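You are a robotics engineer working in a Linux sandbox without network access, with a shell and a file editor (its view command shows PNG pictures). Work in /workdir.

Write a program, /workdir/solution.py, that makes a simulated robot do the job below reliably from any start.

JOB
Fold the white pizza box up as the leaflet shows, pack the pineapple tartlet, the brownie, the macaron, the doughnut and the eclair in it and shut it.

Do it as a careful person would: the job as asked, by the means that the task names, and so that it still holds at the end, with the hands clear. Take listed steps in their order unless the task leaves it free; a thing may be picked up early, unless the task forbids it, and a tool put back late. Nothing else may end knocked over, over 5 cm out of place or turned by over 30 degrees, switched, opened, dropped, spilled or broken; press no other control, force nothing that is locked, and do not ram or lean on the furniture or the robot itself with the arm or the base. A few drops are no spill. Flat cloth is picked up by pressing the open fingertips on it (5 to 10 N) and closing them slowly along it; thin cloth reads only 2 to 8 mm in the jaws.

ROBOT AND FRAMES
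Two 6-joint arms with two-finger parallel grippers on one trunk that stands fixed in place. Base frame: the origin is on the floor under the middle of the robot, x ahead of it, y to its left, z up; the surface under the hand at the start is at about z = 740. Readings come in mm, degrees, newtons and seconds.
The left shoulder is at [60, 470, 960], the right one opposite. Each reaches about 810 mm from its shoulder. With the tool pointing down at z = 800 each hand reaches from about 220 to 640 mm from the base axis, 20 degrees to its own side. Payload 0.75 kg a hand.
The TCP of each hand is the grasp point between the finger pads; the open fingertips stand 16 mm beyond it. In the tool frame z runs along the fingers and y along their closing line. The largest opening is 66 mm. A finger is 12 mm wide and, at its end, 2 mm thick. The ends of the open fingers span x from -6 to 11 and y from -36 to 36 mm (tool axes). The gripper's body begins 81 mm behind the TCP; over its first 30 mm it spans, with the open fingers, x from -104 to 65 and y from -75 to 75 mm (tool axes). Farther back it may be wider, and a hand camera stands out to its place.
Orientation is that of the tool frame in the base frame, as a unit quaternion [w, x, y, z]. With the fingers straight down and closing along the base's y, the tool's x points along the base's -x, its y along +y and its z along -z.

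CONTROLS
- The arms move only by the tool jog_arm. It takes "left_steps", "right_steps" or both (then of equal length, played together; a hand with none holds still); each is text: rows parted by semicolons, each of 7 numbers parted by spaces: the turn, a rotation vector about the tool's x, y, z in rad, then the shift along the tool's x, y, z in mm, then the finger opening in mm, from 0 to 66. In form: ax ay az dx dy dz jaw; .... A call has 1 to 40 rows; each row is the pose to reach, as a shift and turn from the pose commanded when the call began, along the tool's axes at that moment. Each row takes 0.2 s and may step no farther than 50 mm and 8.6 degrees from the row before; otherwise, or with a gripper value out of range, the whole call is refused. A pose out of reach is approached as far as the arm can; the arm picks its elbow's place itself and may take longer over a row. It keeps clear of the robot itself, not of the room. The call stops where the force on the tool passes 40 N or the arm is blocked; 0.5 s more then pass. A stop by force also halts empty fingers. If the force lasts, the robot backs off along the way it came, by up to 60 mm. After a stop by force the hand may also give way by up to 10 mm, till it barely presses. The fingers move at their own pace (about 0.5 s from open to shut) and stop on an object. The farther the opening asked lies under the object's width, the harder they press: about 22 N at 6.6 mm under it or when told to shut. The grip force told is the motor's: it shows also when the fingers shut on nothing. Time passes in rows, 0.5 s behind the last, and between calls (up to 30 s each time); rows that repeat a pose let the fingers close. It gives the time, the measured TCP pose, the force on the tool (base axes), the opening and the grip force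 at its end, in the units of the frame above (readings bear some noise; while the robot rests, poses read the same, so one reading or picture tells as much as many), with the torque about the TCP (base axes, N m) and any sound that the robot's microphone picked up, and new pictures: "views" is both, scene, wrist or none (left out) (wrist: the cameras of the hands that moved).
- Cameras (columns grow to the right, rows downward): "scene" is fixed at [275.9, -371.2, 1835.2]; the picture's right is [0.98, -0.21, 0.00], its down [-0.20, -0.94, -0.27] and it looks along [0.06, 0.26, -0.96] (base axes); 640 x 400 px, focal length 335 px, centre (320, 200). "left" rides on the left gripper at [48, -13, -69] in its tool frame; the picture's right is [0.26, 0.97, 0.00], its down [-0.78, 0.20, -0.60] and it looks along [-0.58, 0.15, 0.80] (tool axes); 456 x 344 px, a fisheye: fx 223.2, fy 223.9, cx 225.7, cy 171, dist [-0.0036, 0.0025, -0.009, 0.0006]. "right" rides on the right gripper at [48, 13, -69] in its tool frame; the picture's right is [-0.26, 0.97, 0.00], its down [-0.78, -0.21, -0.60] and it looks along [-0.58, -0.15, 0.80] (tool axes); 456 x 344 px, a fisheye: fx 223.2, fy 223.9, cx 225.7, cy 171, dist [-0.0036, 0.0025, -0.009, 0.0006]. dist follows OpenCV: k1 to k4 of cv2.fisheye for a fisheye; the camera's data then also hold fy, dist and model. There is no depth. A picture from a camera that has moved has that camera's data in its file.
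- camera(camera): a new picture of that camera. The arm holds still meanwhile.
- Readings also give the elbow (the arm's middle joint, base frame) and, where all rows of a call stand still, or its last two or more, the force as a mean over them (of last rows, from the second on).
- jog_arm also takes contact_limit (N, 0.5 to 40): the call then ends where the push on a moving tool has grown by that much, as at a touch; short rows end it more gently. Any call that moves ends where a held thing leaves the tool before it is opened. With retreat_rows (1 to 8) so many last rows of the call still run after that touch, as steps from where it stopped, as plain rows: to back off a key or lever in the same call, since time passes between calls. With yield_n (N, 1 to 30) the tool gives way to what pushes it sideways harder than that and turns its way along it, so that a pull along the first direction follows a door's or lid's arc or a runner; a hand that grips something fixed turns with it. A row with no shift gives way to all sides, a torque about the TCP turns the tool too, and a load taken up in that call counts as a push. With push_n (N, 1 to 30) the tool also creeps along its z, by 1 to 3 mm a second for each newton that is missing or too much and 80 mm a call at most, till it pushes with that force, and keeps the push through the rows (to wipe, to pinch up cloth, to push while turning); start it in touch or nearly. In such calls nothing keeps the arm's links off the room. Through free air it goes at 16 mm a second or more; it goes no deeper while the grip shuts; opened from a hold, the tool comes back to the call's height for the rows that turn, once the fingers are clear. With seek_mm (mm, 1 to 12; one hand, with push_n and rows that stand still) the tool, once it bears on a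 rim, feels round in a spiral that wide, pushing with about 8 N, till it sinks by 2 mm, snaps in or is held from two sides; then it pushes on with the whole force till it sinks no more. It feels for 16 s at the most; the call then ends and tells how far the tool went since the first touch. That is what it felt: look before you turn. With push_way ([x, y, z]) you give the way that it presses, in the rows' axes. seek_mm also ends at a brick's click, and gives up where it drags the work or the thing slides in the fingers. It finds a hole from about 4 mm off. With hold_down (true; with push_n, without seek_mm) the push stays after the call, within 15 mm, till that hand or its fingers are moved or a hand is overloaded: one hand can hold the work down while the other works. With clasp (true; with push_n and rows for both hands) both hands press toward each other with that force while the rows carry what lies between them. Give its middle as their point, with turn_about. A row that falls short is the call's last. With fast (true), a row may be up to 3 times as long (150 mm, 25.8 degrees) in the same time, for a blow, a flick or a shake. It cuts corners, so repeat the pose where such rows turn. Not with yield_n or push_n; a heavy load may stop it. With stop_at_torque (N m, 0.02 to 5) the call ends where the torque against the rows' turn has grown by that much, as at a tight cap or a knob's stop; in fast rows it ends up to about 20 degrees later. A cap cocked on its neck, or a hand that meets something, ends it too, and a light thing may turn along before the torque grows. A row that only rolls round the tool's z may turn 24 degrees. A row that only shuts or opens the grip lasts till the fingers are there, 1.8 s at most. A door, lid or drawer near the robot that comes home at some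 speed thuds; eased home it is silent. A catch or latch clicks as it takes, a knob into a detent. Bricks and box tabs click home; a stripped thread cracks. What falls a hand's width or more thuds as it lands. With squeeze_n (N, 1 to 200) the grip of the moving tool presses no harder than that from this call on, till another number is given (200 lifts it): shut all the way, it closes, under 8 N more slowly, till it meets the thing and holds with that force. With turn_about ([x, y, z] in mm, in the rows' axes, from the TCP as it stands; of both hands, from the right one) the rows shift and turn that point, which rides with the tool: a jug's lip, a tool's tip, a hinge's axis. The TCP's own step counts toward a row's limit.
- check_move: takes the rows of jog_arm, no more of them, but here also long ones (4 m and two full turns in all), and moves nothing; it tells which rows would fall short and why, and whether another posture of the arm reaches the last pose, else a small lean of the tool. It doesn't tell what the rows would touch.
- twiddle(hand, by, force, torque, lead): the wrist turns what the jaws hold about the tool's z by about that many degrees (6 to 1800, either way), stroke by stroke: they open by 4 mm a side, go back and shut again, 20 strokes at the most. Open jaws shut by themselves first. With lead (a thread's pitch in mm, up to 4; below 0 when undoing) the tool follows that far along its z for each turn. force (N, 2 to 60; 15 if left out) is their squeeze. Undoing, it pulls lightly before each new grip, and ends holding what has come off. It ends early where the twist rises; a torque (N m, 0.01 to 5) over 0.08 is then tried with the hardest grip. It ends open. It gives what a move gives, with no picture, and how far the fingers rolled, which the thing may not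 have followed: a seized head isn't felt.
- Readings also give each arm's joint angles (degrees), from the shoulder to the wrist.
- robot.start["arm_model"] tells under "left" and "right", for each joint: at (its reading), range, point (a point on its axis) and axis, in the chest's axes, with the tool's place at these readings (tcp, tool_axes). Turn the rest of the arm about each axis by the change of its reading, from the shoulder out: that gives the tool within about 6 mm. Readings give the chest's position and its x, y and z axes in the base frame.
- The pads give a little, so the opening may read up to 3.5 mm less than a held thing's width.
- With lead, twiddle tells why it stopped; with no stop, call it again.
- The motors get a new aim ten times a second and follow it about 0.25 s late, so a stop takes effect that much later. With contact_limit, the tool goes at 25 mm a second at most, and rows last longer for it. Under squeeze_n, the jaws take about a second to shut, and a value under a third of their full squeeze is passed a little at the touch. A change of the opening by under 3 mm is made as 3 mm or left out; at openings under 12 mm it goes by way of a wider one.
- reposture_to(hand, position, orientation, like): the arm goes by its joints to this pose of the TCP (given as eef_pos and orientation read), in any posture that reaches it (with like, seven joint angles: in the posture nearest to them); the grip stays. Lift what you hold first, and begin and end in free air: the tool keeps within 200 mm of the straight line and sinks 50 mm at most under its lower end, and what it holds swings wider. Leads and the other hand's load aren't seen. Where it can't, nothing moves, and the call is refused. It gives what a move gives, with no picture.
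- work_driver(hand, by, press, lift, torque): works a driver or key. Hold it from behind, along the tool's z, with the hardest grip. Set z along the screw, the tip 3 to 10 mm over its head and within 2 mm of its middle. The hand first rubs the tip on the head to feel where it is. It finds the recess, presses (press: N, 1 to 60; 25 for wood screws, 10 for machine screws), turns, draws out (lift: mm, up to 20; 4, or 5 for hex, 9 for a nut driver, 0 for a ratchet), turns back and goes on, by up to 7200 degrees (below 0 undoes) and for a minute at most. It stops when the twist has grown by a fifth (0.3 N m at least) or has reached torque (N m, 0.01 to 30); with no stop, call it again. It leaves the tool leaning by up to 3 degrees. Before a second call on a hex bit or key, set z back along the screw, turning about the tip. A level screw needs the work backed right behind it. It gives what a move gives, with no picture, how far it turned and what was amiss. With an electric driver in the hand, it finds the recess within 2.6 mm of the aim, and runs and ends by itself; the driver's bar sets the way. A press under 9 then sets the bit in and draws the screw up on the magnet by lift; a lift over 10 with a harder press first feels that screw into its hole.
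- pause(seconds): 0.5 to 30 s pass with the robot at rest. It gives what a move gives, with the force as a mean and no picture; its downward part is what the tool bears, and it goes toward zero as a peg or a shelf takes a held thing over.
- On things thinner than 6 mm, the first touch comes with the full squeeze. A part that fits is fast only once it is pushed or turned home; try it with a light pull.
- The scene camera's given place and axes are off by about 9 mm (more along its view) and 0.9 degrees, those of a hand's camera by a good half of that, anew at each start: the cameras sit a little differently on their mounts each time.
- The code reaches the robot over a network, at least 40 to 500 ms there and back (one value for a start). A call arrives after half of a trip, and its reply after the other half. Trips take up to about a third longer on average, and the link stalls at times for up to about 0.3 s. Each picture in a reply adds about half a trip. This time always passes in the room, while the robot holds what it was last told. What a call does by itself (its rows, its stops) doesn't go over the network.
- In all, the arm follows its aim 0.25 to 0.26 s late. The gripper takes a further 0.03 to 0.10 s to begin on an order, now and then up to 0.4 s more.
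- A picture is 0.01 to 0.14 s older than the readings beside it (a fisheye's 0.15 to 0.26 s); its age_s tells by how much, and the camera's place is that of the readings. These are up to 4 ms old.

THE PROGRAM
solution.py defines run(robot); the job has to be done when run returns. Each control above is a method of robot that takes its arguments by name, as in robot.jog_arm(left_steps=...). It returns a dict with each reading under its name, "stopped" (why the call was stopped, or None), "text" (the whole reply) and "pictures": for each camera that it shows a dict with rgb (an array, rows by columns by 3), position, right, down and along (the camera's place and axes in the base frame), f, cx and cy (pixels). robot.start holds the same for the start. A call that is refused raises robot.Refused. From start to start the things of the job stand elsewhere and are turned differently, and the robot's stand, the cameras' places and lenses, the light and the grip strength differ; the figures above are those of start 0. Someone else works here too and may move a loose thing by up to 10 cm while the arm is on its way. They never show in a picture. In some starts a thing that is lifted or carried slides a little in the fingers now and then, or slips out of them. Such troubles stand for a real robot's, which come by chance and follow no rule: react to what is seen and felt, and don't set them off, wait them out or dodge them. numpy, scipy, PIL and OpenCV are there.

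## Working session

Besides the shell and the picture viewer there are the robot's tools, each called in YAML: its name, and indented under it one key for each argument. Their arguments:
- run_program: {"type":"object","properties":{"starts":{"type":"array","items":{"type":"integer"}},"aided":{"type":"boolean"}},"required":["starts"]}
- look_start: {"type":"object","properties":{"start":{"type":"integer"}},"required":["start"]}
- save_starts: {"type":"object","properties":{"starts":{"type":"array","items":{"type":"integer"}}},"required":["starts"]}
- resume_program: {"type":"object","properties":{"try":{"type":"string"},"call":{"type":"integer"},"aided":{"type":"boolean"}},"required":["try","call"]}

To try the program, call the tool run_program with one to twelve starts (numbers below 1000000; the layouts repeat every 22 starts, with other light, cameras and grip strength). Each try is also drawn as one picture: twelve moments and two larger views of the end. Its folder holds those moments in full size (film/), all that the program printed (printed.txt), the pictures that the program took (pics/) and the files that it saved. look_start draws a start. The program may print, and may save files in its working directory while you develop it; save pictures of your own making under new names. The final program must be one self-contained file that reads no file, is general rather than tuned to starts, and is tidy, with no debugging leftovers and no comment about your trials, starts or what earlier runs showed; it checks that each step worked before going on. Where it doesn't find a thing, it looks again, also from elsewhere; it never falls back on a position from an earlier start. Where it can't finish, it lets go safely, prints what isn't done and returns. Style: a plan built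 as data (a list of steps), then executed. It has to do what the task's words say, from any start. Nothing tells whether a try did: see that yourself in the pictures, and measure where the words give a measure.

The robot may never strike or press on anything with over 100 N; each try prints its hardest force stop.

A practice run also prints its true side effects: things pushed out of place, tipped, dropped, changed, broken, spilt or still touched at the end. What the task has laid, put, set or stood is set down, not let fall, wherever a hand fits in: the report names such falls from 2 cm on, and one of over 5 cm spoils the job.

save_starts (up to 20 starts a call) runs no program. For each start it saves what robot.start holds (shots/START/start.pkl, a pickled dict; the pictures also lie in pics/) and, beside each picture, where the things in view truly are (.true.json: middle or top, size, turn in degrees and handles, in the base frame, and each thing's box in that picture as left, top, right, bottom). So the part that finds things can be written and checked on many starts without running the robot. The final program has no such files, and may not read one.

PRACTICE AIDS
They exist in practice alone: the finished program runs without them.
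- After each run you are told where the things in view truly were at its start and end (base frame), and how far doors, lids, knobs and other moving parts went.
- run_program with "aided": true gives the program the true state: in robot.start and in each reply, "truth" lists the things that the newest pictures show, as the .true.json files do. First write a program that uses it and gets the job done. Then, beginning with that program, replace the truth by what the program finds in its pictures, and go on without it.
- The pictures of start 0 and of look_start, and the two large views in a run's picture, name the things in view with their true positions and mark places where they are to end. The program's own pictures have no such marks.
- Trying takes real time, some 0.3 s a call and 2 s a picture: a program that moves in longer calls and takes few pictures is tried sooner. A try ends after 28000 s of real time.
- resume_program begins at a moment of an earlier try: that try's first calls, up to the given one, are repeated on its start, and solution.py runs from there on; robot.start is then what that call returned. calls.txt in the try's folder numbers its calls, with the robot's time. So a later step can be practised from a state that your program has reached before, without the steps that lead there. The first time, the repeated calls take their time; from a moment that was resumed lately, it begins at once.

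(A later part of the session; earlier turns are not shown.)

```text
truly, parts that move: white pizza box right front ear turns from 90 (shut) to 0 (open) degrees: -0 at the start, -56.6 to 172 on the way, 89.6 at the end; white pizza box front wall turns from 90 (shut) to 0 (open) degrees: -0 at the start, -0.2 to 89.9 on the way, 89.5 at the end; white pizza box wall top turns from 90 (shut) to 0 (open) degrees: -0 at the start, -0 to 97.7 on the way, 84.2 at the end; white pizza box inner wall turns from 90 (shut) to 0 (open) degrees: 0 at the start, 0 to 99 on the way, 95 at the end; white pizza box right side turns from 90 (shut) to 0 (open) degrees: 0 at the start, 0 to 154.4 on the way, 91.2 at the end; white pizza box left front ear turns from 90 (shut) to 0 (open) degrees: -0 at the start, -73.9 to 168.8 on the way, 89.6 at the end; white pizza box left side turns from 90 (shut) to 0 (open) degrees: 0 at the start, 0 to 159.7 on the way, 91.2 at the end; white pizza box right back ear turns from 90 (shut) to 0 (open) degrees: 0 at the start, -56.5 to 169.6 on the way, 89.6 at the end
#326 The box is folded, packed and shut.
end t760 cpu22 24 steps

start 4: the program ran to its end; ended at 848 s after 337 calls; force stops 0; side effects: none; picture: runs/062_start4/film.png
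truly, at the start (base frame, mm): white pizza box middle [383.0, -135.0, 741.0], turned 151.0 degrees; pineapple tartlet middle [483.0, 260.0, 756.0], turned 17.0 degrees; white pizza box inside top [382.0, -137.0, 743.0], turned 151.0 degrees; brownie middle [386.0, 230.0, 755.0], turned 29.0 degrees; macaron middle [465.0, 339.0, 756.0], turned 17.0 degrees; doughnut middle [434.0, 412.0, 754.0], turned 17.0 degrees; eclair middle [351.0, 348.0, 755.0], turned 25.0 degrees; white pizza box right side middle [272.0, -73.0, 741.0], turned to 0.0 degrees (shut 90.0, open 0.0); white pizza box right front ear middle [336.0, 42.0, 741.0], turned to 0.0 degrees (shut 90.0, open 0.0); white pizza box front wall middle [447.0, -20.0, 741.0], turned to -0.0 degrees (shut 90.0, open 0.0); white pizza box wall top middle [461.0, 5.0, 741.0], turned to -0.0 degrees (shut 90.0, open 0.0); white pizza box right back ear middle [208.0, -189.0, 741.0], turned to 0.0 degrees (shut 90.0, open 0.0); white pizza box inner wall middle [475.0, 30.0, 741.0], turned to 0.0 degrees (shut 90.0, open 0.0); white pizza box back wall middle [318.0, -251.0, 741.0], turned to -0.0 degrees (shut 90.0, open 0.0); baking tray middle [413.0, 320.0, 746.0], turned 17.0 degrees; white pizza box left side middle [494.0, -197.0, 741.0], turned to 0.0 degrees (shut 90.0, open 0.0)
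truly, at the end (base frame, mm): white pizza box wall top middle [415.0, 112.0, 793.0], turned to 87.6 degrees (shut 90.0, open 0.0); white pizza box front wall middle [415.0, 115.0, 767.0], turned to 89.5 degrees (shut 90.0, open 0.0); white pizza box inner wall middle [415.0, 108.0, 768.0], turned to 91.6 degrees (shut 90.0, open 0.0); baking tray middle [413.0, 320.0, 746.0], turned 17.0 degrees; white pizza box back wall middle [414.0, -98.0, 767.0], turned to 90.3 degrees (shut 90.0, open 0.0); white pizza box lid middle [414.0, 3.0, 789.0], turned to 91.6 degrees (shut 90.0, open 0.0); white pizza box right side middle [313.0, 9.0, 767.0], turned to 91.3 degrees (shut 90.0, open 0.0); white pizza box left side middle [515.0, 7.0, 767.0], turned to 91.3 degrees (shut 90.0, open 0.0); leaflet middle [737.0, 129.0, 873.0], turned -88.0 degrees
truly, parts that move: white pizza box right side turns from 90 (shut) to 0 (open) degrees: 0 at the start, 0 to 158.6 on the way, 91.3 at the end; white pizza box right front ear turns from 90 (shut) to 0 (open) degrees: 0 at the start, -70.5 to 170.2 on the way, 89.6 at the end; white pizza box front wall turns from 90 (shut) to 0 (open) degrees: -0 at the start, -0.2 to 90.5 on the way, 89.5 at the end; white pizza box wall top turns from 90 (shut) to 0 (open) degrees: -0 at the start, -0 to 97.7 on the way, 87.6 at the end; white pizza box right back ear turns from 90 (shut) to 0 (open) degrees: 0 at the start, -70.4 to 168.3 on the way, 89.8 at the end; white pizza box inner wall turns from 90 (shut) to 0 (open) degrees: 0 at the start, 0 to 99.4 on the way, 91.6 at the end; white pizza box back wall turns from 90 (shut) to 0 (open) degrees: -0 at the start, -0.3 to 90.5 on the way, 90.3 at the end; white pizza box left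 side turns from 90 (shut) to 0 (open) degrees: 0 at the start, 0 to 160.1 on the way, 91.3 at the end
#337 The box is folded, packed and shut.
end t847 cpu23 24 steps

start 5: the program ran to its end; ended at 1017 s after 393 calls; force stops 2, the hardest at 40 N; side effects: none; picture: runs/062_start5/film.png
truly, at the start (base frame, mm): white pizza box middle [423.0, -127.0, 741.0], turned 156.0 degrees; pineapple tartlet middle [267.0, 257.0, 756.0], turned -90.0 degrees; white pizza box inside top [422.0, -129.0, 743.0], turned 156.0 degrees; brownie middle [267.0, 359.0, 755.0], turned -78.0 degrees; macaron middle [348.0, 251.0, 756.0], turned -90.0 degrees; doughnut middle [427.0, 259.0, 754.0], turned -90.0 degrees; eclair middle [390.0, 357.0, 755.0], turned -82.0 degrees; white pizza box right front ear middle [361.0, 46.0, 741.0], turned to -0.0 degrees (shut 90.0, open 0.0); white pizza box right side middle [307.0, -75.0, 741.0], turned to 0.0 degrees (shut 90.0, open 0.0); white pizza box front wall middle [477.0, -6.0, 741.0], turned to -0.0 degrees (shut 90.0, open 0.0); white pizza box wall top middle [489.0, 20.0, 741.0], turned to -0.0 degrees (shut 90.0, open 0.0); baking tray middle [345.0, 307.0, 746.0], turned -90.0 degrees; white pizza box right back ear middle [253.0, -195.0, 741.0], turned to 0.0 degrees (shut 90.0, open 0.0); white pizza box inner wall middle [501.0, 46.0, 741.0], turned to 0.0 degrees (shut 90.0, open 0.0); white pizza box back wall middle [369.0, -248.0, 741.0], turned to -0.0 degrees (shut 90.0, open 0.0); white pizza box left front ear middle [593.0, -58.0, 741.0], turned to -0.0 degrees (shut 90.0, open 0.0)
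truly, at the end (base frame, mm): white pizza box inside top [411.0, 10.0, 743.0], turned 179.0 degrees; white pizza box wall top middle [413.0, 116.0, 793.0], turned to 81.0 degrees (shut 90.0, open 0.0); white pizza box front wall middle [413.0, 119.0, 767.0], turned to 89.5 degrees (shut 90.0, open 0.0); white pizza box inner wall middle [413.0, 112.0, 768.0], turned to 98.1 degrees (shut 90.0, open 0.0); baking tray middle [345.0, 307.0, 746.0], turned -90.0 degrees; white pizza box back wall middle [410.0, -95.0, 767.0], turned to 89.8 degrees (shut 90.0, open 0.0); white pizza box lid middle [411.0, 7.0, 789.0], turned to 92.0 degrees (shut 90.0, open 0.0); white pizza box right lid wing middle [316.0, 11.0, 769.0], turned to 94.4 degrees (shut 90.0, open 0.0); white pizza box right side middle [310.0, 14.0, 767.0], turned to 91.0 degrees (shut 90.0, open 0.0); white pizza box left side middle [513.0, 11.0, 767.0], turned to 90.8 degrees (shut 90.0, open 0.0); leaflet middle [698.0, 183.0, 873.0], turned -84.0 degrees
truly, parts that move: white pizza box right front ear turns from 90 (shut) to 0 (open) degrees: -0 at the start, -69.1 to 172 on the way, 89.6 at the end; white pizza box right side turns from 90 (shut) to 0 (open) degrees: 0 at the start, 0 to 158.2 on the way, 91 at the end; white pizza box front wall turns from 90 (shut) to 0 (open) degrees: -0 at the start, -0.2 to 90.6 on the way, 89.5 at the end; white pizza box wall top turns from 90 (shut) to 0 (open) degrees: -0 at the start, -0 to 98.4 on the way, 81 at the end; white pizza box right back ear turns from 90 (shut) to 0 (open) degrees: 0 at the start, -69.1 to 168.8 on the way, 89.6 at the end; white pizza box inner wall turns from 90 (shut) to 0 (open) degrees: 0 at the start, 0 to 108.9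 on the way, 98.1 at the end; white pizza box back wall turns from 90 (shut) to 0 (open) degrees: -0 at the start, -0.1 to 90.5 on the way, 89.8 at the end; white pizza box left front ear turns from 90 (shut) to 0 (open) degrees: -0 at the start, -75.6 to 171.1 on the way, 89.6 at the end
#47 Trouble with "fold up the far side wall": stopped in row 3 (left hand): the force on the tool passed its limit at 40 N (the readings are from after th
#206 Trouble with "fold the near wing of the lid": stopped in row 6 (right hand): the force on the tool passed its limit at 40 N (the readings are from aft
#393 The box is folded, packed and shut.
end t1015 cpu25 24 steps

start 6: the program ran to its end; ended at 543 s after 242 calls; force stops 4, the hardest at 47 N; side effects: none; picture: runs/062_start6/film.png
truly, at the start (base frame, mm): white pizza box middle [371.0, -109.0, 741.0], turned -177.0 degrees; pineapple tartlet middle [319.0, 292.0, 756.0], turned -105.0 degrees; white pizza box inside top [371.0, -110.0, 743.0], turned -177.0 degrees; brownie middle [346.0, 390.0, 755.0], turned -93.0 degrees; macaron middle [395.0, 264.0, 756.0], turned -105.0 degrees; doughnut middle [473.0, 251.0, 754.0], turned -105.0 degrees; eclair middle [464.0, 355.0, 755.0], turned -97.0 degrees; white pizza box right front ear middle [237.0, 17.0, 741.0], turned to -0.0 degrees (shut 90.0, open 0.0); white pizza box front wall middle [364.0, 24.0, 741.0], turned to -0.0 degrees (shut 90.0, open 0.0); white pizza box wall top middle [362.0, 52.0, 741.0], turned to -0.0 degrees (shut 90.0, open 0.0); white pizza box inner wall middle [361.0, 81.0, 741.0], turned to 0.0 degrees (shut 90.0, open 0.0); white pizza box right side middle [244.0, -115.0, 741.0], turned to 0.0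 degrees (shut 90.0, open 0.0); white pizza box left front ear middle [491.0, 31.0, 741.0], turned to -0.0 degrees (shut 90.0, open 0.0); baking tray middle [407.0, 319.0, 746.0], turned -105.0 degrees; white pizza box left side middle [498.0, -102.0, 741.0], turned to 0.0 degrees (shut 90.0, open 0.0); white pizza box right back ear middle [251.0, -247.0, 741.0], turned to 0.0 degrees (shut 90.0, open 0.0)
truly, at the end (base frame, mm): white pizza box middle [423.0, -84.0, 741.0], turned 178.0 degrees; pineapple tartlet middle [319.0, 292.0, 756.0], turned -105.0 degrees; white pizza box inside top [423.0, -85.0, 743.0], turned 178.0 degrees; brownie middle [346.0, 390.0, 755.0], turned -93.0 degrees; macaron middle [395.0, 264.0, 756.0], turned -105.0 degrees; doughnut middle [473.0, 251.0, 754.0], turned -105.0 degrees; eclair middle [464.0, 355.0, 755.0], turned -97.0 degrees; white pizza box wall top middle [428.0, 55.0, 784.0], turned to 53.8 degrees (shut 90.0, open 0.0); white pizza box inner wall middle [427.0, 31.0, 796.0], turned to 54.6 degrees (shut 90.0, open 0.0); white pizza box lid middle [413.0, -343.0, 741.0], turned to -0.0 degrees (shut 90.0, open 0.0); white pizza box front wall middle [428.0, 39.0, 761.0], turned to 50.1 degrees (shut 90.0, open 0.0); white pizza box right front ear middle [354.0, 22.0, 767.0], turned to 90.5 degrees (shut 90.0, open 0.0); white pizza box lid flap middle [408.0, -465.0, 742.0], turned to 0.0 degrees (shut 90.0, open 0.0); white pizza box left lid wing middle [530.0, -351.0, 742.0], turned to 0.1 degrees (shut 90.0, open 0.0); white pizza box right lid wing middle [295.0, -342.0, 742.0], turned to 0.1 degrees (shut 90.0, open 0.0); white pizza box left front ear middle [498.0, 16.0, 766.0], turned to 91.9 degrees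 (shut 90.0, open 0.0)
truly, parts that move: white pizza box right front ear turns from 90 (shut) to 0 (open) degrees: -0 at the start, -42.2 to 169.3 on the way, 90.5 at the end; white pizza box front wall turns from 90 (shut) to 0 (open) degrees: -0 at the start, -0.2 to 90.5 on the way, 50.1 at the end; white pizza box wall top turns from 90 (shut) to 0 (open) degrees: -0 at the start, -0 to 96.8 on the way, 53.8 at the end; white pizza box inner wall turns from 90 (shut) to 0 (open) degrees: 0 at the start, 0 to 89.9 on the way, 54.6 at the end; white pizza box right side turns from 90 (shut) to 0 (open) degrees: 0 at the start, 0 to 150.4 on the way, 89.6 at the end; white pizza box left front ear turns from 90 (shut) to 0 (open) degrees: -0 at the start, -74.3 to 172 on the way, 91.9 at the end; white pizza box left side turns from 90 (shut) to 0 (open) degrees: 0 at the start, 0 to 159.9 on the way, 91.1 at the end; white pizza box right back ear turns from 90 (shut) to 0 (open) degrees: 0 at the start, -42.1 to 169 on the way, 90.4 at the end
#33 Trouble with "fold up the far side wall": stopped in row 3 (left hand): the force on the tool passed its limit at 40 N (the readings are from after th
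#173 Trouble with "roll the inner wall over until its tabs click": the tabs have not clicked home
#187 Trouble with "roll the inner wall over until its tabs click": stopped in row 7 (left hand): the force on the tool passed its limit at 40 N (the readin
#205 Trouble with "roll the inner wall over until its tabs click": stopped in row 8 (left hand): the force on the tool passed its limit at 47 N (the readin
#223 Trouble with "roll the inner wall over until its tabs click": stopped in row 8 (left hand): the force on the tool passed its limit at 43 N (the readin
#242 Not done: roll the inner wall over until its tabs click; fold the near wing of the lid; fold the far wing of the lid; fold the lip of the lid; lift th
end t542 cpu10 10 steps

start 7: the program ran to its end; ended at 776 s after 331 calls; force stops 0; side effects: none; picture: runs/062_start7/film.png
truly, at the start (base frame, mm): white pizza box middle [410.0, -76.0, 741.0], turned 152.0 degrees; pineapple tartlet middle [351.0, 369.0, 756.0], turned -161.0 degrees; white pizza box inside top [409.0, -77.0, 743.0], turned 152.0 degrees; brownie middle [448.0, 402.0, 755.0], turned -149.0 degrees; macaron middle [372.0, 291.0, 756.0], turned -161.0 degrees; doughnut middle [405.0, 218.0, 754.0], turned -161.0 degrees; eclair middle [486.0, 285.0, 755.0], turned -153.0 degrees; baking tray middle [424.0, 312.0, 746.0], turned -161.0 degrees; white pizza box right side middle [298.0, -15.0, 741.0], turned to 0.0 degrees (shut 90.0, open 0.0); white pizza box right front ear middle [361.0, 101.0, 741.0], turned to 0.0 degrees (shut 90.0, open 0.0); white pizza box front wall middle [473.0, 41.0, 741.0], turned to -0.0 degrees (shut 90.0, open 0.0); white pizza box right back ear middle [236.0, -131.0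, 741.0], turned to 0.0 degrees (shut 90.0, open 0.0); white pizza box back wall middle [347.0, -192.0, 741.0], turned to -0.0 degrees (shut 90.0, open 0.0); white pizza box wall top middle [487.0, 66.0, 741.0], turned to -0.0 degrees (shut 90.0, open 0.0); white pizza box inner wall middle [500.0, 91.0, 741.0], turned to 0.0 degrees (shut 90.0, open 0.0); white pizza box left side middle [522.0, -136.0, 741.0], turned to 0.0 degrees (shut 90.0, open 0.0)
truly, at the end (base frame, mm): white pizza box inside top [412.0, 13.0, 743.0], turned -180.0 degrees; white pizza box wall top middle [412.0, 118.0, 793.0], turned to 83.0 degrees (shut 90.0, open 0.0); white pizza box front wall middle [412.0, 121.0, 767.0], turned to 89.5 degrees (shut 90.0, open 0.0); white pizza box inner wall middle [412.0, 114.0, 768.0], turned to 96.1 degrees (shut 90.0, open 0.0); white pizza box lid flap middle [412.0, 111.0, 765.0], turned to 88.9 degrees (shut 90.0, open 0.0); baking tray middle [424.0, 312.0, 746.0], turned -161.0 degrees; white pizza box back wall middle [412.0, -92.0, 767.0], turned to 90.4 degrees (shut 90.0, open 0.0); white pizza box lid middle [412.0, 10.0, 789.0], turned to 91.5 degrees (shut 90.0, open 0.0); white pizza box right lid wing middle [316.0, 12.0, 769.0], turned to 93.4 degrees (shut 90.0, open 0.0); white pizza box right side middle [311.0, 14.0, 767.0], turned to 91.2 degrees (shut 90.0, open 0.0); white pizza box left side middle [513.0, 14.0, 767.0], turned to 89.7 degrees (shut 90.0, open 0.0); leaflet middle [724.0, 240.0, 873.0], turned -96.0 degrees
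truly, parts that move: white pizza box right side turns from 90 (shut) to 0 (open) degrees: 0 at the start, 0 to 160.3 on the way, 91.2 at the end; white pizza box right front ear turns from 90 (shut) to 0 (open) degrees: 0 at the start, -76 to 170.9 on the way, 89.6 at the end; white pizza box front wall turns from 90 (shut) to 0 (open) degrees: -0 at the start, -0.2 to 90.5 on the way, 89.5 at the end; white pizza box right back ear turns from 90 (shut) to 0 (open) degrees: 0 at the start, -75.9 to 169.7 on the way, 90 at the end; white pizza box back wall turns from 90 (shut) to 0 (open) degrees: -0 at the start, -0 to 90.5 on the way, 90.4 at the end; white pizza box wall top turns from 90 (shut) to 0 (open) degrees: -0 at the start, -0 to 97.4 on the way, 83 at the end; white pizza box inner wall turns from 90 (shut) to 0 (open) degrees: 0 at the start, 0 to 100.4 on the way, 96.1 at the end; white pizza box left side turns from 90 (shut) to 0 (open) degrees: 0 at the start, 0 to 157.7 on the way, 89.7 at the end
#331 The box is folded, packed and shut.
end t776 cpu21 24 steps

start 10: the program ran to its end; ended at 762 s after 321 calls; force stops 0; side effects: none; picture: runs/062_start10/film.png
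truly, at the start (base frame, mm): white pizza box middle [426.0, -47.0, 741.0], turned 176.0 degrees; pineapple tartlet middle [353.0, 271.0, 756.0], turned -76.0 degrees; white pizza box inside top [426.0, -49.0, 743.0], turned 176.0 degrees; brownie middle [329.0, 370.0, 755.0], turned -64.0 degrees; macaron middle [433.0, 284.0, 756.0], turned -76.0 degrees; doughnut middle [508.0, 310.0, 754.0], turned -76.0 degrees; eclair middle [449.0, 397.0, 755.0], turned -68.0 degrees; white pizza box right side middle [299.0, -37.0, 741.0], turned to 0.0 degrees (shut 90.0, open 0.0); white pizza box right front ear middle [310.0, 95.0, 741.0], turned to -0.0 degrees (shut 90.0, open 0.0); white pizza box front wall middle [436.0, 85.0, 741.0], turned to -0.0 degrees (shut 90.0, open 0.0); white pizza box wall top middle [439.0, 113.0, 741.0], turned to -0.0 degrees (shut 90.0, open 0.0); white pizza box right back ear middle [289.0, -169.0, 741.0], turned to 0.0 degrees (shut 90.0, open 0.0); white pizza box inner wall middle [441.0, 142.0, 741.0], turned to 0.0 degrees (shut 90.0, open 0.0); baking tray middle [417.0, 338.0, 746.0], turned -76.0 degrees; white pizza box back wall middle [416.0, -179.0, 741.0], turned to -0.0 degrees (shut 90.0, open 0.0); white pizza box left side middle [553.0, -57.0, 741.0], turned to 0.0 degrees (shut 90.0, open 0.0)
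truly, at the end (base frame, mm): white pizza box wall top middle [414.0, 116.0, 793.0], turned to 84.2 degrees (shut 90.0, open 0.0); white pizza box front wall middle [414.0, 119.0, 767.0], turned to 89.5 degrees (shut 90.0, open 0.0); white pizza box inner wall middle [414.0, 112.0, 768.0], turned to 94.9 degrees (shut 90.0, open 0.0); baking tray middle [417.0, 338.0, 746.0], turned -76.0 degrees; white pizza box back wall middle [414.0, -94.0, 767.0], turned to 90.3 degrees (shut 90.0, open 0.0); white pizza box lid middle [414.0, 7.0, 789.0], turned to 91.6 degrees (shut 90.0, open 0.0); white pizza box right side middle [313.0, 12.0, 767.0], turned to 90.1 degrees (shut 90.0, open 0.0); white pizza box left side middle [515.0, 13.0, 767.0], turned to 90.1 degrees (shut 90.0, open 0.0); leaflet middle [708.0, 260.0, 873.0], turned -86.0 degrees
truly, parts that move: white pizza box right side turns from 90 (shut) to 0 (open) degrees: 0 at the start, 0 to 153.4 on the way, 90.1 at the end; white pizza box right front ear turns from 90 (shut) to 0 (open) degrees: -0 at the start, -53.1 to 168.5 on the way, 89.6 at the end; white pizza box front wall turns from 90 (shut) to 0 (open) degrees: -0 at the start, -0.2 to 90.4 on the way, 89.5 at the end; white pizza box wall top turns from 90 (shut) to 0 (open) degrees: -0 at the start, -0 to 97.5 on the way, 84.2 at the end; white pizza box right back ear turns from 90 (shut) to 0 (open) degrees: 0 at the start, -53.1 to 163.5 on the way, 89.8 at the end; white pizza box inner wall turns from 90 (shut) to 0 (open) degrees: 0 at the start, 0 to 99.7 on the way, 94.9 at the end; white pizza box back wall turns from 90 (shut) to 0 (open) degrees: -0 at the start, -0 to 90.5 on the way, 90.3 at the end; white pizza box left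 side turns from 90 (shut) to 0 (open) degrees: 0 at the start, 0 to 157.9 on the way, 90.1 at the end
#321 The box is folded, packed and shut.
end t762 cpu22 24 steps

start 11: the program ran to its end; ended at 1007 s after 368 calls; force stops 1, the hardest at 46 N; side effects: none; picture: runs/062_start11/film.png
truly, at the start (base frame, mm): white pizza box middle [420.0, -24.0, 741.0], turned -175.0 degrees; pineapple tartlet middle [354.0, 276.0, 756.0], turned -95.0 degrees; white pizza box inside top [420.0, -26.0, 743.0], turned -175.0 degrees; brownie middle [363.0, 378.0, 755.0], turned -83.0 degrees; macaron middle [434.0, 263.0, 756.0], turned -95.0 degrees; doughnut middle [513.0, 264.0, 754.0], turned -95.0 degrees; eclair middle [485.0, 365.0, 755.0], turned -87.0 degrees; white pizza box right side middle [293.0, -35.0, 741.0], turned to 0.0 degrees (shut 90.0, open 0.0); white pizza box right front ear middle [282.0, 97.0, 741.0], turned to -0.0 degrees (shut 90.0, open 0.0); white pizza box right back ear middle [304.0, -166.0, 741.0], turned to 0.0 degrees (shut 90.0, open 0.0); white pizza box front wall middle [408.0, 108.0, 741.0], turned to -0.0 degrees (shut 90.0, open 0.0); white pizza box wall top middle [406.0, 137.0, 741.0], turned to -0.0 degrees (shut 90.0, open 0.0); white pizza box back wall middle [431.0, -156.0, 741.0], turned to -0.0 degrees (shut 90.0, open 0.0); white pizza box inner wall middle [403.0, 165.0, 741.0], turned to 0.0 degrees (shut 90.0, open 0.0); white pizza box left side middle [546.0, -13.0, 741.0], turned to 0.0 degrees (shut 90.0, open 0.0); white pizza box left front ear middle [535.0, 119.0, 741.0], turned to -0.0 degrees (shut 90.0, open 0.0)
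truly, at the end (base frame, mm): white pizza box middle [413.0, 16.0, 741.0], turned 180.0 degrees; pineapple tartlet middle [373.0, -29.0, 755.0], turned -108.0 degrees; white pizza box inside top [413.0, 14.0, 743.0], turned 180.0 degrees; brownie middle [371.0, 20.0, 754.0], turned -90.0 degrees; macaron middle [372.0, 78.0, 755.0], turned -125.0 degrees; doughnut middle [449.0, -29.0, 753.0], turned -96.0 degrees; eclair middle [454.0, 58.0, 754.0], turned 180.0 degrees; white pizza box lid flap middle [412.0, -224.0, 951.0], turned to 59.6 degrees (shut 90.0, open 0.0); white pizza box lid middle [412.0, -188.0, 844.0], turned to 48.0 degrees (shut 90.0, open 0.0); white pizza box right lid wing middle [317.0, -171.0, 856.0], turned to 95.2 degrees (shut 90.0, open 0.0); white pizza box left lid wing middle [508.0, -171.0, 856.0], turned to 94.7 degrees (shut 90.0, open 0.0); white pizza box wall top middle [413.0, 119.0, 793.0], turned to 84.1 degrees (shut 90.0, open 0.0); white pizza box front wall middle [413.0, 123.0, 767.0], turned to 89.5 degrees (shut 90.0, open 0.0); white pizza box inner wall middle [413.0, 116.0, 768.0], turned to 95.1 degrees (shut 90.0, open 0.0); baking tray middle [436.0, 319.0, 746.0], turned -95.0 degrees; white pizza box back wall middle [413.0, -116.0, 748.0], turned to 14.1 degrees (shut 90.0, open 0.0)
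truly, parts that move: white pizza box right side turns from 90 (shut) to 0 (open) degrees: 0 at the start, 0 to 160.1 on the way, 91.3 at the end; white pizza box right front ear turns from 90 (shut) to 0 (open) degrees: -0 at the start, -75.1 to 169 on the way, 89.6 at the end; white pizza box right back ear turns from 90 (shut) to 0 (open) degrees: 0 at the start, -75.1 to 169.2 on the way, 91.7 at the end; white pizza box front wall turns from 90 (shut) to 0 (open) degrees: -0 at the start, -0.2 to 90.4 on the way, 89.5 at the end; white pizza box wall top turns from 90 (shut) to 0 (open) degrees: -0 at the start, -0 to 98.2 on the way, 84.1 at the end; white pizza box back wall turns from 90 (shut) to 0 (open) degrees: -0 at the start, -0.1 to 90.5 on the way, 14.1 at the end; white pizza box inner wall turns from 90 (shut) to 0 (open) degrees: 0 at the start, 0 to 100.2 on the way, 95.1 at the end; white pizza box left side turns from 90 (shut) to 0 (open) degrees: 0 at the start, 0 to 158.6 on the way, 90.1 at the end
#330 Trouble with "fold the lip of the lid": stopped in row 28 (left hand): the force on the tool passed its limit at 46 N (the readings are from after the
#344 Trouble with "fold the lip of the lid": the box is not to be seen
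#354 Trouble with "fold the lip of the lid": the box is not to be seen
#368 Not done: fold the lip of the lid; shut the lid
end t1005 cpu28 22 steps

start 12: the program ran to its end; ended at 880 s after 352 calls; force stops 0; side effects: none; picture: runs/062_start12/film.png
truly, at the start (base frame, mm): white pizza box middle [364.0, -58.0, 741.0], turned -167.0 degrees; pineapple tartlet middle [326.0, 397.0, 756.0], turned -166.0 degrees; white pizza box inside top [364.0, -60.0, 743.0], turned -167.0 degrees; brownie middle [425.0, 421.0, 755.0], turned -154.0 degrees; macaron middle [339.0, 317.0, 756.0], turned -166.0 degrees; doughnut middle [366.0, 242.0, 754.0], turned -166.0 degrees; eclair middle [452.0, 301.0, 755.0], turned -158.0 degrees; baking tray middle [393.0, 333.0, 746.0], turned -166.0 degrees; white pizza box right side middle [240.0, -87.0, 741.0], turned to 0.0 degrees (shut 90.0, open 0.0); white pizza box front wall middle [334.0, 71.0, 741.0], turned to -0.0 degrees (shut 90.0, open 0.0); white pizza box right front ear middle [211.0, 42.0, 741.0], turned to -0.0 degrees (shut 90.0, open 0.0); white pizza box wall top middle [328.0, 99.0, 741.0], turned to -0.0 degrees (shut 90.0, open 0.0); white pizza box inner wall middle [322.0, 126.0, 741.0], turned to 0.0 degrees (shut 90.0, open 0.0); white pizza box left side middle [488.0, -30.0, 741.0], turned to 0.0 degrees (shut 90.0, open 0.0); white pizza box left front ear middle [458.0, 99.0, 741.0], turned to -0.0 degrees (shut 90.0, open 0.0); white pizza box back wall middle [394.0, -187.0, 741.0], turned to -0.0 degrees (shut 90.0, open 0.0)
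truly, at the end (base frame, mm): white pizza box inside top [414.0, 8.0, 743.0], turned -180.0 degrees; white pizza box wall top middle [414.0, 113.0, 793.0], turned to 82.5 degrees (shut 90.0, open 0.0); white pizza box front wall middle [414.0, 117.0, 767.0], turned to 89.5 degrees (shut 90.0, open 0.0); white pizza box inner wall middle [414.0, 109.0, 768.0], turned to 96.7 degrees (shut 90.0, open 0.0); baking tray middle [393.0, 333.0, 746.0], turned -166.0 degrees; white pizza box back wall middle [414.0, -97.0, 767.0], turned to 89.9 degrees (shut 90.0, open 0.0); white pizza box lid middle [414.0, 5.0, 789.0], turned to 92.0 degrees (shut 90.0, open 0.0); white pizza box right side middle [313.0, 10.0, 767.0], turned to 91.2 degrees (shut 90.0, open 0.0); white pizza box left side middle [516.0, 10.0, 767.0], turned to 89.7 degrees (shut 90.0, open 0.0); leaflet middle [726.0, 159.0, 873.0], turned -76.0 degrees
truly, parts that move: white pizza box right side turns from 90 (shut) to 0 (open) degrees: 0 at the start, 0 to 160.4 on the way, 91.2 at the end; white pizza box front wall turns from 90 (shut) to 0 (open) degrees: -0 at the start, -0.2 to 90.4 on the way, 89.5 at the end; white pizza box right front ear turns from 90 (shut) to 0 (open) degrees: -0 at the start, -76.2 to 172 on the way, 89.6 at the end; white pizza box wall top turns from 90 (shut) to 0 (open) degrees: -0 at the start, -0 to 97 on the way, 82.5 at the end; white pizza box inner wall turns from 90 (shut) to 0 (open) degrees: 0 at the start, 0 to 101.2 on the way, 96.7 at the end; white pizza box left side turns from 90 (shut) to 0 (open) degrees: 0 at the start, 0 to 158.5 on the way, 89.7 at the end; white pizza box left front ear turns from 90 (shut) to 0 (open) degrees: -0 at the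 start, -69.4 to 170.2 on the way, 89.6 at the end; white pizza box back wall turns from 90 (shut) to 0 (open) degrees: -0 at the start, -0 to 90.5 on the way, 89.9 at the end
#352 The box is folded, packed and shut.
end t878 cpu22 24 steps

start 13: the program ran to its end; ended at 901 s after 397 calls; force stops 1, the hardest at 40 N; side effects: none; picture: runs/062_start13/film.png
truly, at the start (base frame, mm): white pizza box middle [428.0, -79.0, 741.0], turned 163.0 degrees; pineapple tartlet middle [416.0, 412.0, 756.0], turned 165.0 degrees; white pizza box inside top [428.0, -80.0, 743.0], turned 163.0 degrees; brownie middle [514.0, 385.0, 755.0], turned 177.0 degrees; macaron middle [388.0, 336.0, 756.0], turned 165.0 degrees; doughnut middle [375.0, 257.0, 754.0], turned 165.0 degrees; eclair middle [479.0, 267.0, 755.0], turned 173.0 degrees; white pizza box right front ear middle [346.0, 85.0, 741.0], turned to -0.0 degrees (shut 90.0, open 0.0); white pizza box right side middle [307.0, -41.0, 741.0], turned to 0.0 degrees (shut 90.0, open 0.0); white pizza box front wall middle [467.0, 48.0, 741.0], turned to -0.0 degrees (shut 90.0, open 0.0); white pizza box wall top middle [476.0, 75.0, 741.0], turned to -0.0 degrees (shut 90.0, open 0.0); white pizza box inner wall middle [484.0, 102.0, 741.0], turned to 0.0 degrees (shut 90.0, open 0.0); white pizza box right back ear middle [268.0, -167.0, 741.0], turned to 0.0 degrees (shut 90.0, open 0.0); baking tray middle [443.0, 324.0, 746.0], turned 165.0 degrees; white pizza box back wall middle [389.0, -205.0, 741.0], turned to -0.0 degrees (shut 90.0, open 0.0); white pizza box left front ear middle [589.0, 10.0, 741.0], turned to -0.0 degrees (shut 90.0, open 0.0)
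truly, at the end (base frame, mm): white pizza box inside top [419.0, 14.0, 743.0], turned 180.0 degrees; white pizza box wall top middle [420.0, 119.0, 793.0], turned to 90.1 degrees (shut 90.0, open 0.0); white pizza box front wall middle [420.0, 122.0, 767.0], turned to 89.5 degrees (shut 90.0, open 0.0); white pizza box inner wall middle [420.0, 115.0, 767.0], turned to 89.1 degrees (shut 90.0, open 0.0); baking tray middle [443.0, 324.0, 746.0], turned 165.0 degrees; white pizza box back wall middle [419.0, -91.0, 767.0], turned to 90.2 degrees (shut 90.0, open 0.0); white pizza box lid middle [419.0, 10.0, 789.0], turned to 91.7 degrees (shut 90.0, open 0.0); white pizza box right side middle [318.0, 16.0, 767.0], turned to 91.2 degrees (shut 90.0, open 0.0); white pizza box left side middle [520.0, 15.0, 767.0], turned to 90.5 degrees (shut 90.0, open 0.0); leaflet middle [734.0, 263.0, 873.0], turned -77.0 degrees
truly, parts that move: white pizza box right front ear turns from 90 (shut) to 0 (open) degrees: -0 at the start, -69.7 to 171.8 on the way, 89.6 at the end; white pizza box right side turns from 90 (shut) to 0 (open) degrees: 0 at the start, 0 to 158.4 on the way, 91.2 at the end; white pizza box front wall turns from 90 (shut) to 0 (open) degrees: -0 at the start, -0.2 to 90.1 on the way, 89.5 at the end; white pizza box wall top turns from 90 (shut) to 0 (open) degrees: -0 at the start, -0 to 98 on the way, 90.1 at the end; white pizza box inner wall turns from 90 (shut) to 0 (open) degrees: 0 at the start, 0 to 99.7 on the way, 89.1 at the end; white pizza box right back ear turns from 90 (shut) to 0 (open) degrees: 0 at the start, -69.7 to 167.3 on the way, 89.7 at the end; white pizza box back wall turns from 90 (shut) to 0 (open) degrees: -0 at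 the start, -0.2 to 90.5 on the way, 90.2 at the end; white pizza box left front ear turns from 90 (shut) to 0 (open) degrees: -0 at the start, -68.2 to 167.6 on the way, 89.6 at the end
#47 Trouble with "fold up the far side wall": stopped in row 2 (left hand): the force on the tool passed its limit at 40 N (the readings are from after th
#369 Trouble with "shut the lid": injected
#397 The box is folded, packed and shut.
end t900 cpu29 24 steps

start 14: the program ran to its end; ended at 557 s after 236 calls; force stops 3, the hardest at 47 N; side effects: none; picture: runs/062_start14/film.png
truly, at the start (base frame, mm): white pizza box middle [362.0, -108.0, 741.0], turned 179.0 degrees; pineapple tartlet middle [432.0, 231.0, 756.0], turned -4.0 degrees; white pizza box inside top [362.0, -110.0, 743.0], turned 179.0 degrees; brownie middle [330.0, 238.0, 755.0], turned 8.0 degrees; macaron middle [444.0, 312.0, 756.0], turned -4.0 degrees; doughnut middle [441.0, 391.0, 754.0], turned -4.0 degrees; eclair middle [341.0, 361.0, 755.0], turned 4.0 degrees; baking tray middle [388.0, 312.0, 746.0], turned -4.0 degrees; white pizza box right front ear middle [238.0, 28.0, 741.0], turned to -0.0 degrees (shut 90.0, open 0.0); white pizza box right side middle [235.0, -105.0, 741.0], turned to 0.0 degrees (shut 90.0, open 0.0); white pizza box front wall middle [365.0, 24.0, 741.0], turned to -0.0 degrees (shut 90.0, open 0.0); white pizza box wall top middle [366.0, 53.0, 741.0], turned to -0.0 degrees (shut 90.0, open 0.0); white pizza box inner wall middle [367.0, 82.0, 741.0], turned to 0.0 degrees (shut 90.0, open 0.0); leaflet middle [710.0, 214.0, 873.0], turned -85.0 degrees; white pizza box right back ear middle [232.0, -236.0, 741.0], turned to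 0.0 degrees (shut 90.0, open 0.0); white pizza box left front ear middle [492.0, 21.0, 741.0], turned to -0.0 degrees (shut 90.0, open 0.0)
truly, at the end (base frame, mm): white pizza box middle [419.0, -87.0, 742.0], turned 179.0 degrees; pineapple tartlet middle [432.0, 231.0, 756.0], turned -4.0 degrees; white pizza box inside top [419.0, -88.0, 743.0], turned 179.0 degrees; brownie middle [330.0, 238.0, 755.0], turned 8.0 degrees; macaron middle [444.0, 312.0, 756.0], turned -4.0 degrees; doughnut middle [441.0, 391.0, 754.0], turned -4.0 degrees; eclair middle [341.0, 361.0, 755.0], turned 4.0 degrees; white pizza box wall top middle [421.0, 58.0, 778.0], turned to 50.1 degrees (shut 90.0, open 0.0); white pizza box inner wall middle [420.0, 37.0, 794.0], turned to 58.7 degrees (shut 90.0, open 0.0); white pizza box lid middle [416.0, -346.0, 741.0], turned to 0.0 degrees (shut 90.0, open 0.0); white pizza box front wall middle [420.0, 39.0, 758.0], turned to 40.9 degrees (shut 90.0, open 0.0); white pizza box right front ear middle [349.0, 17.0, 766.0], turned to 91.3 degrees (shut 90.0, open 0.0); white pizza box lid flap middle [415.0, -468.0, 742.0], turned to 0.0 degrees (shut 90.0, open 0.0); white pizza box right lid wing middle [299.0, -348.0, 742.0], turned to 0.1 degrees (shut 90.0, open 0.0); white pizza box left lid wing middle [533.0, -351.0, 742.0], turned to 0.1 degrees (shut 90.0, open 0.0); white pizza box left front ear middle [492.0, 16.0, 767.0], turned to 89.9 degrees (shut 90.0, open 0.0)
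truly, parts that move: white pizza box right front ear turns from 90 (shut) to 0 (open) degrees: -0 at the start, -75.7 to 170.3 on the way, 91.3 at the end; white pizza box right side turns from 90 (shut) to 0 (open) degrees: 0 at the start, 0 to 160.2 on the way, 91.6 at the end; white pizza box front wall turns from 90 (shut) to 0 (open) degrees: -0 at the start, -0.1 to 90.6 on the way, 40.9 at the end; white pizza box wall top turns from 90 (shut) to 0 (open) degrees: -0 at the start, -0 to 97.3 on the way, 50.1 at the end; white pizza box inner wall turns from 90 (shut) to 0 (open) degrees: 0 at the start, 0 to 108.6 on the way, 58.7 at the end; white pizza box right back ear turns from 90 (shut) to 0 (open) degrees: 0 at the start, -75.7 to 170 on the way, 90.9 at the end; white pizza box left front ear turns from 90 (shut) to 0 (open) degrees: -0 at the start, -63.7 to 168.5 on the way, 89.9 at the end; white pizza box lid turns from 90 (shut) to 0 (open) degrees: 0 at the start, -0.1 to 0 on the way, 0 at the end
#146 Trouble with "roll the inner wall over until its tabs click": the tabs have not clicked home
#161 Trouble with "roll the inner wall over until its tabs click": stopped in row 8 (left hand): the force on the tool passed its limit at 45 N (the readin
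#189 Trouble with "roll the inner wall over until its tabs click": stopped in row 3 (left hand): the force on the tool passed its limit at 40 N (the readin
#217 Trouble with "roll the inner wall over until its tabs click": stopped in row 8 (left hand): the force on the tool passed its limit at 47 N (the readin
#236 Not done: roll the inner wall over until its tabs click; fold the near wing of the lid; fold the far wing of the lid; fold the lip of the lid; lift th
end t556 cpu10 10 steps
```

```bash
cd /workdir; ls; wc -l core/*.py
```

```text
build.py
build.sh
core
dev.py
dry.py
ed.py
hooks.py
inject.py
lab.py
lg.py
pics
plab.py
runs
shots
solution.py
src
start0
v
   75 core/a_geometry.py
   82 core/b_box.py
  214 core/c_vision.py
  105 core/d_world.py
  189 core/e_motion.py
  267 core/f_folding.py
  159 core/g_packing.py
   55 core/h_plan.py
 1146 total
```

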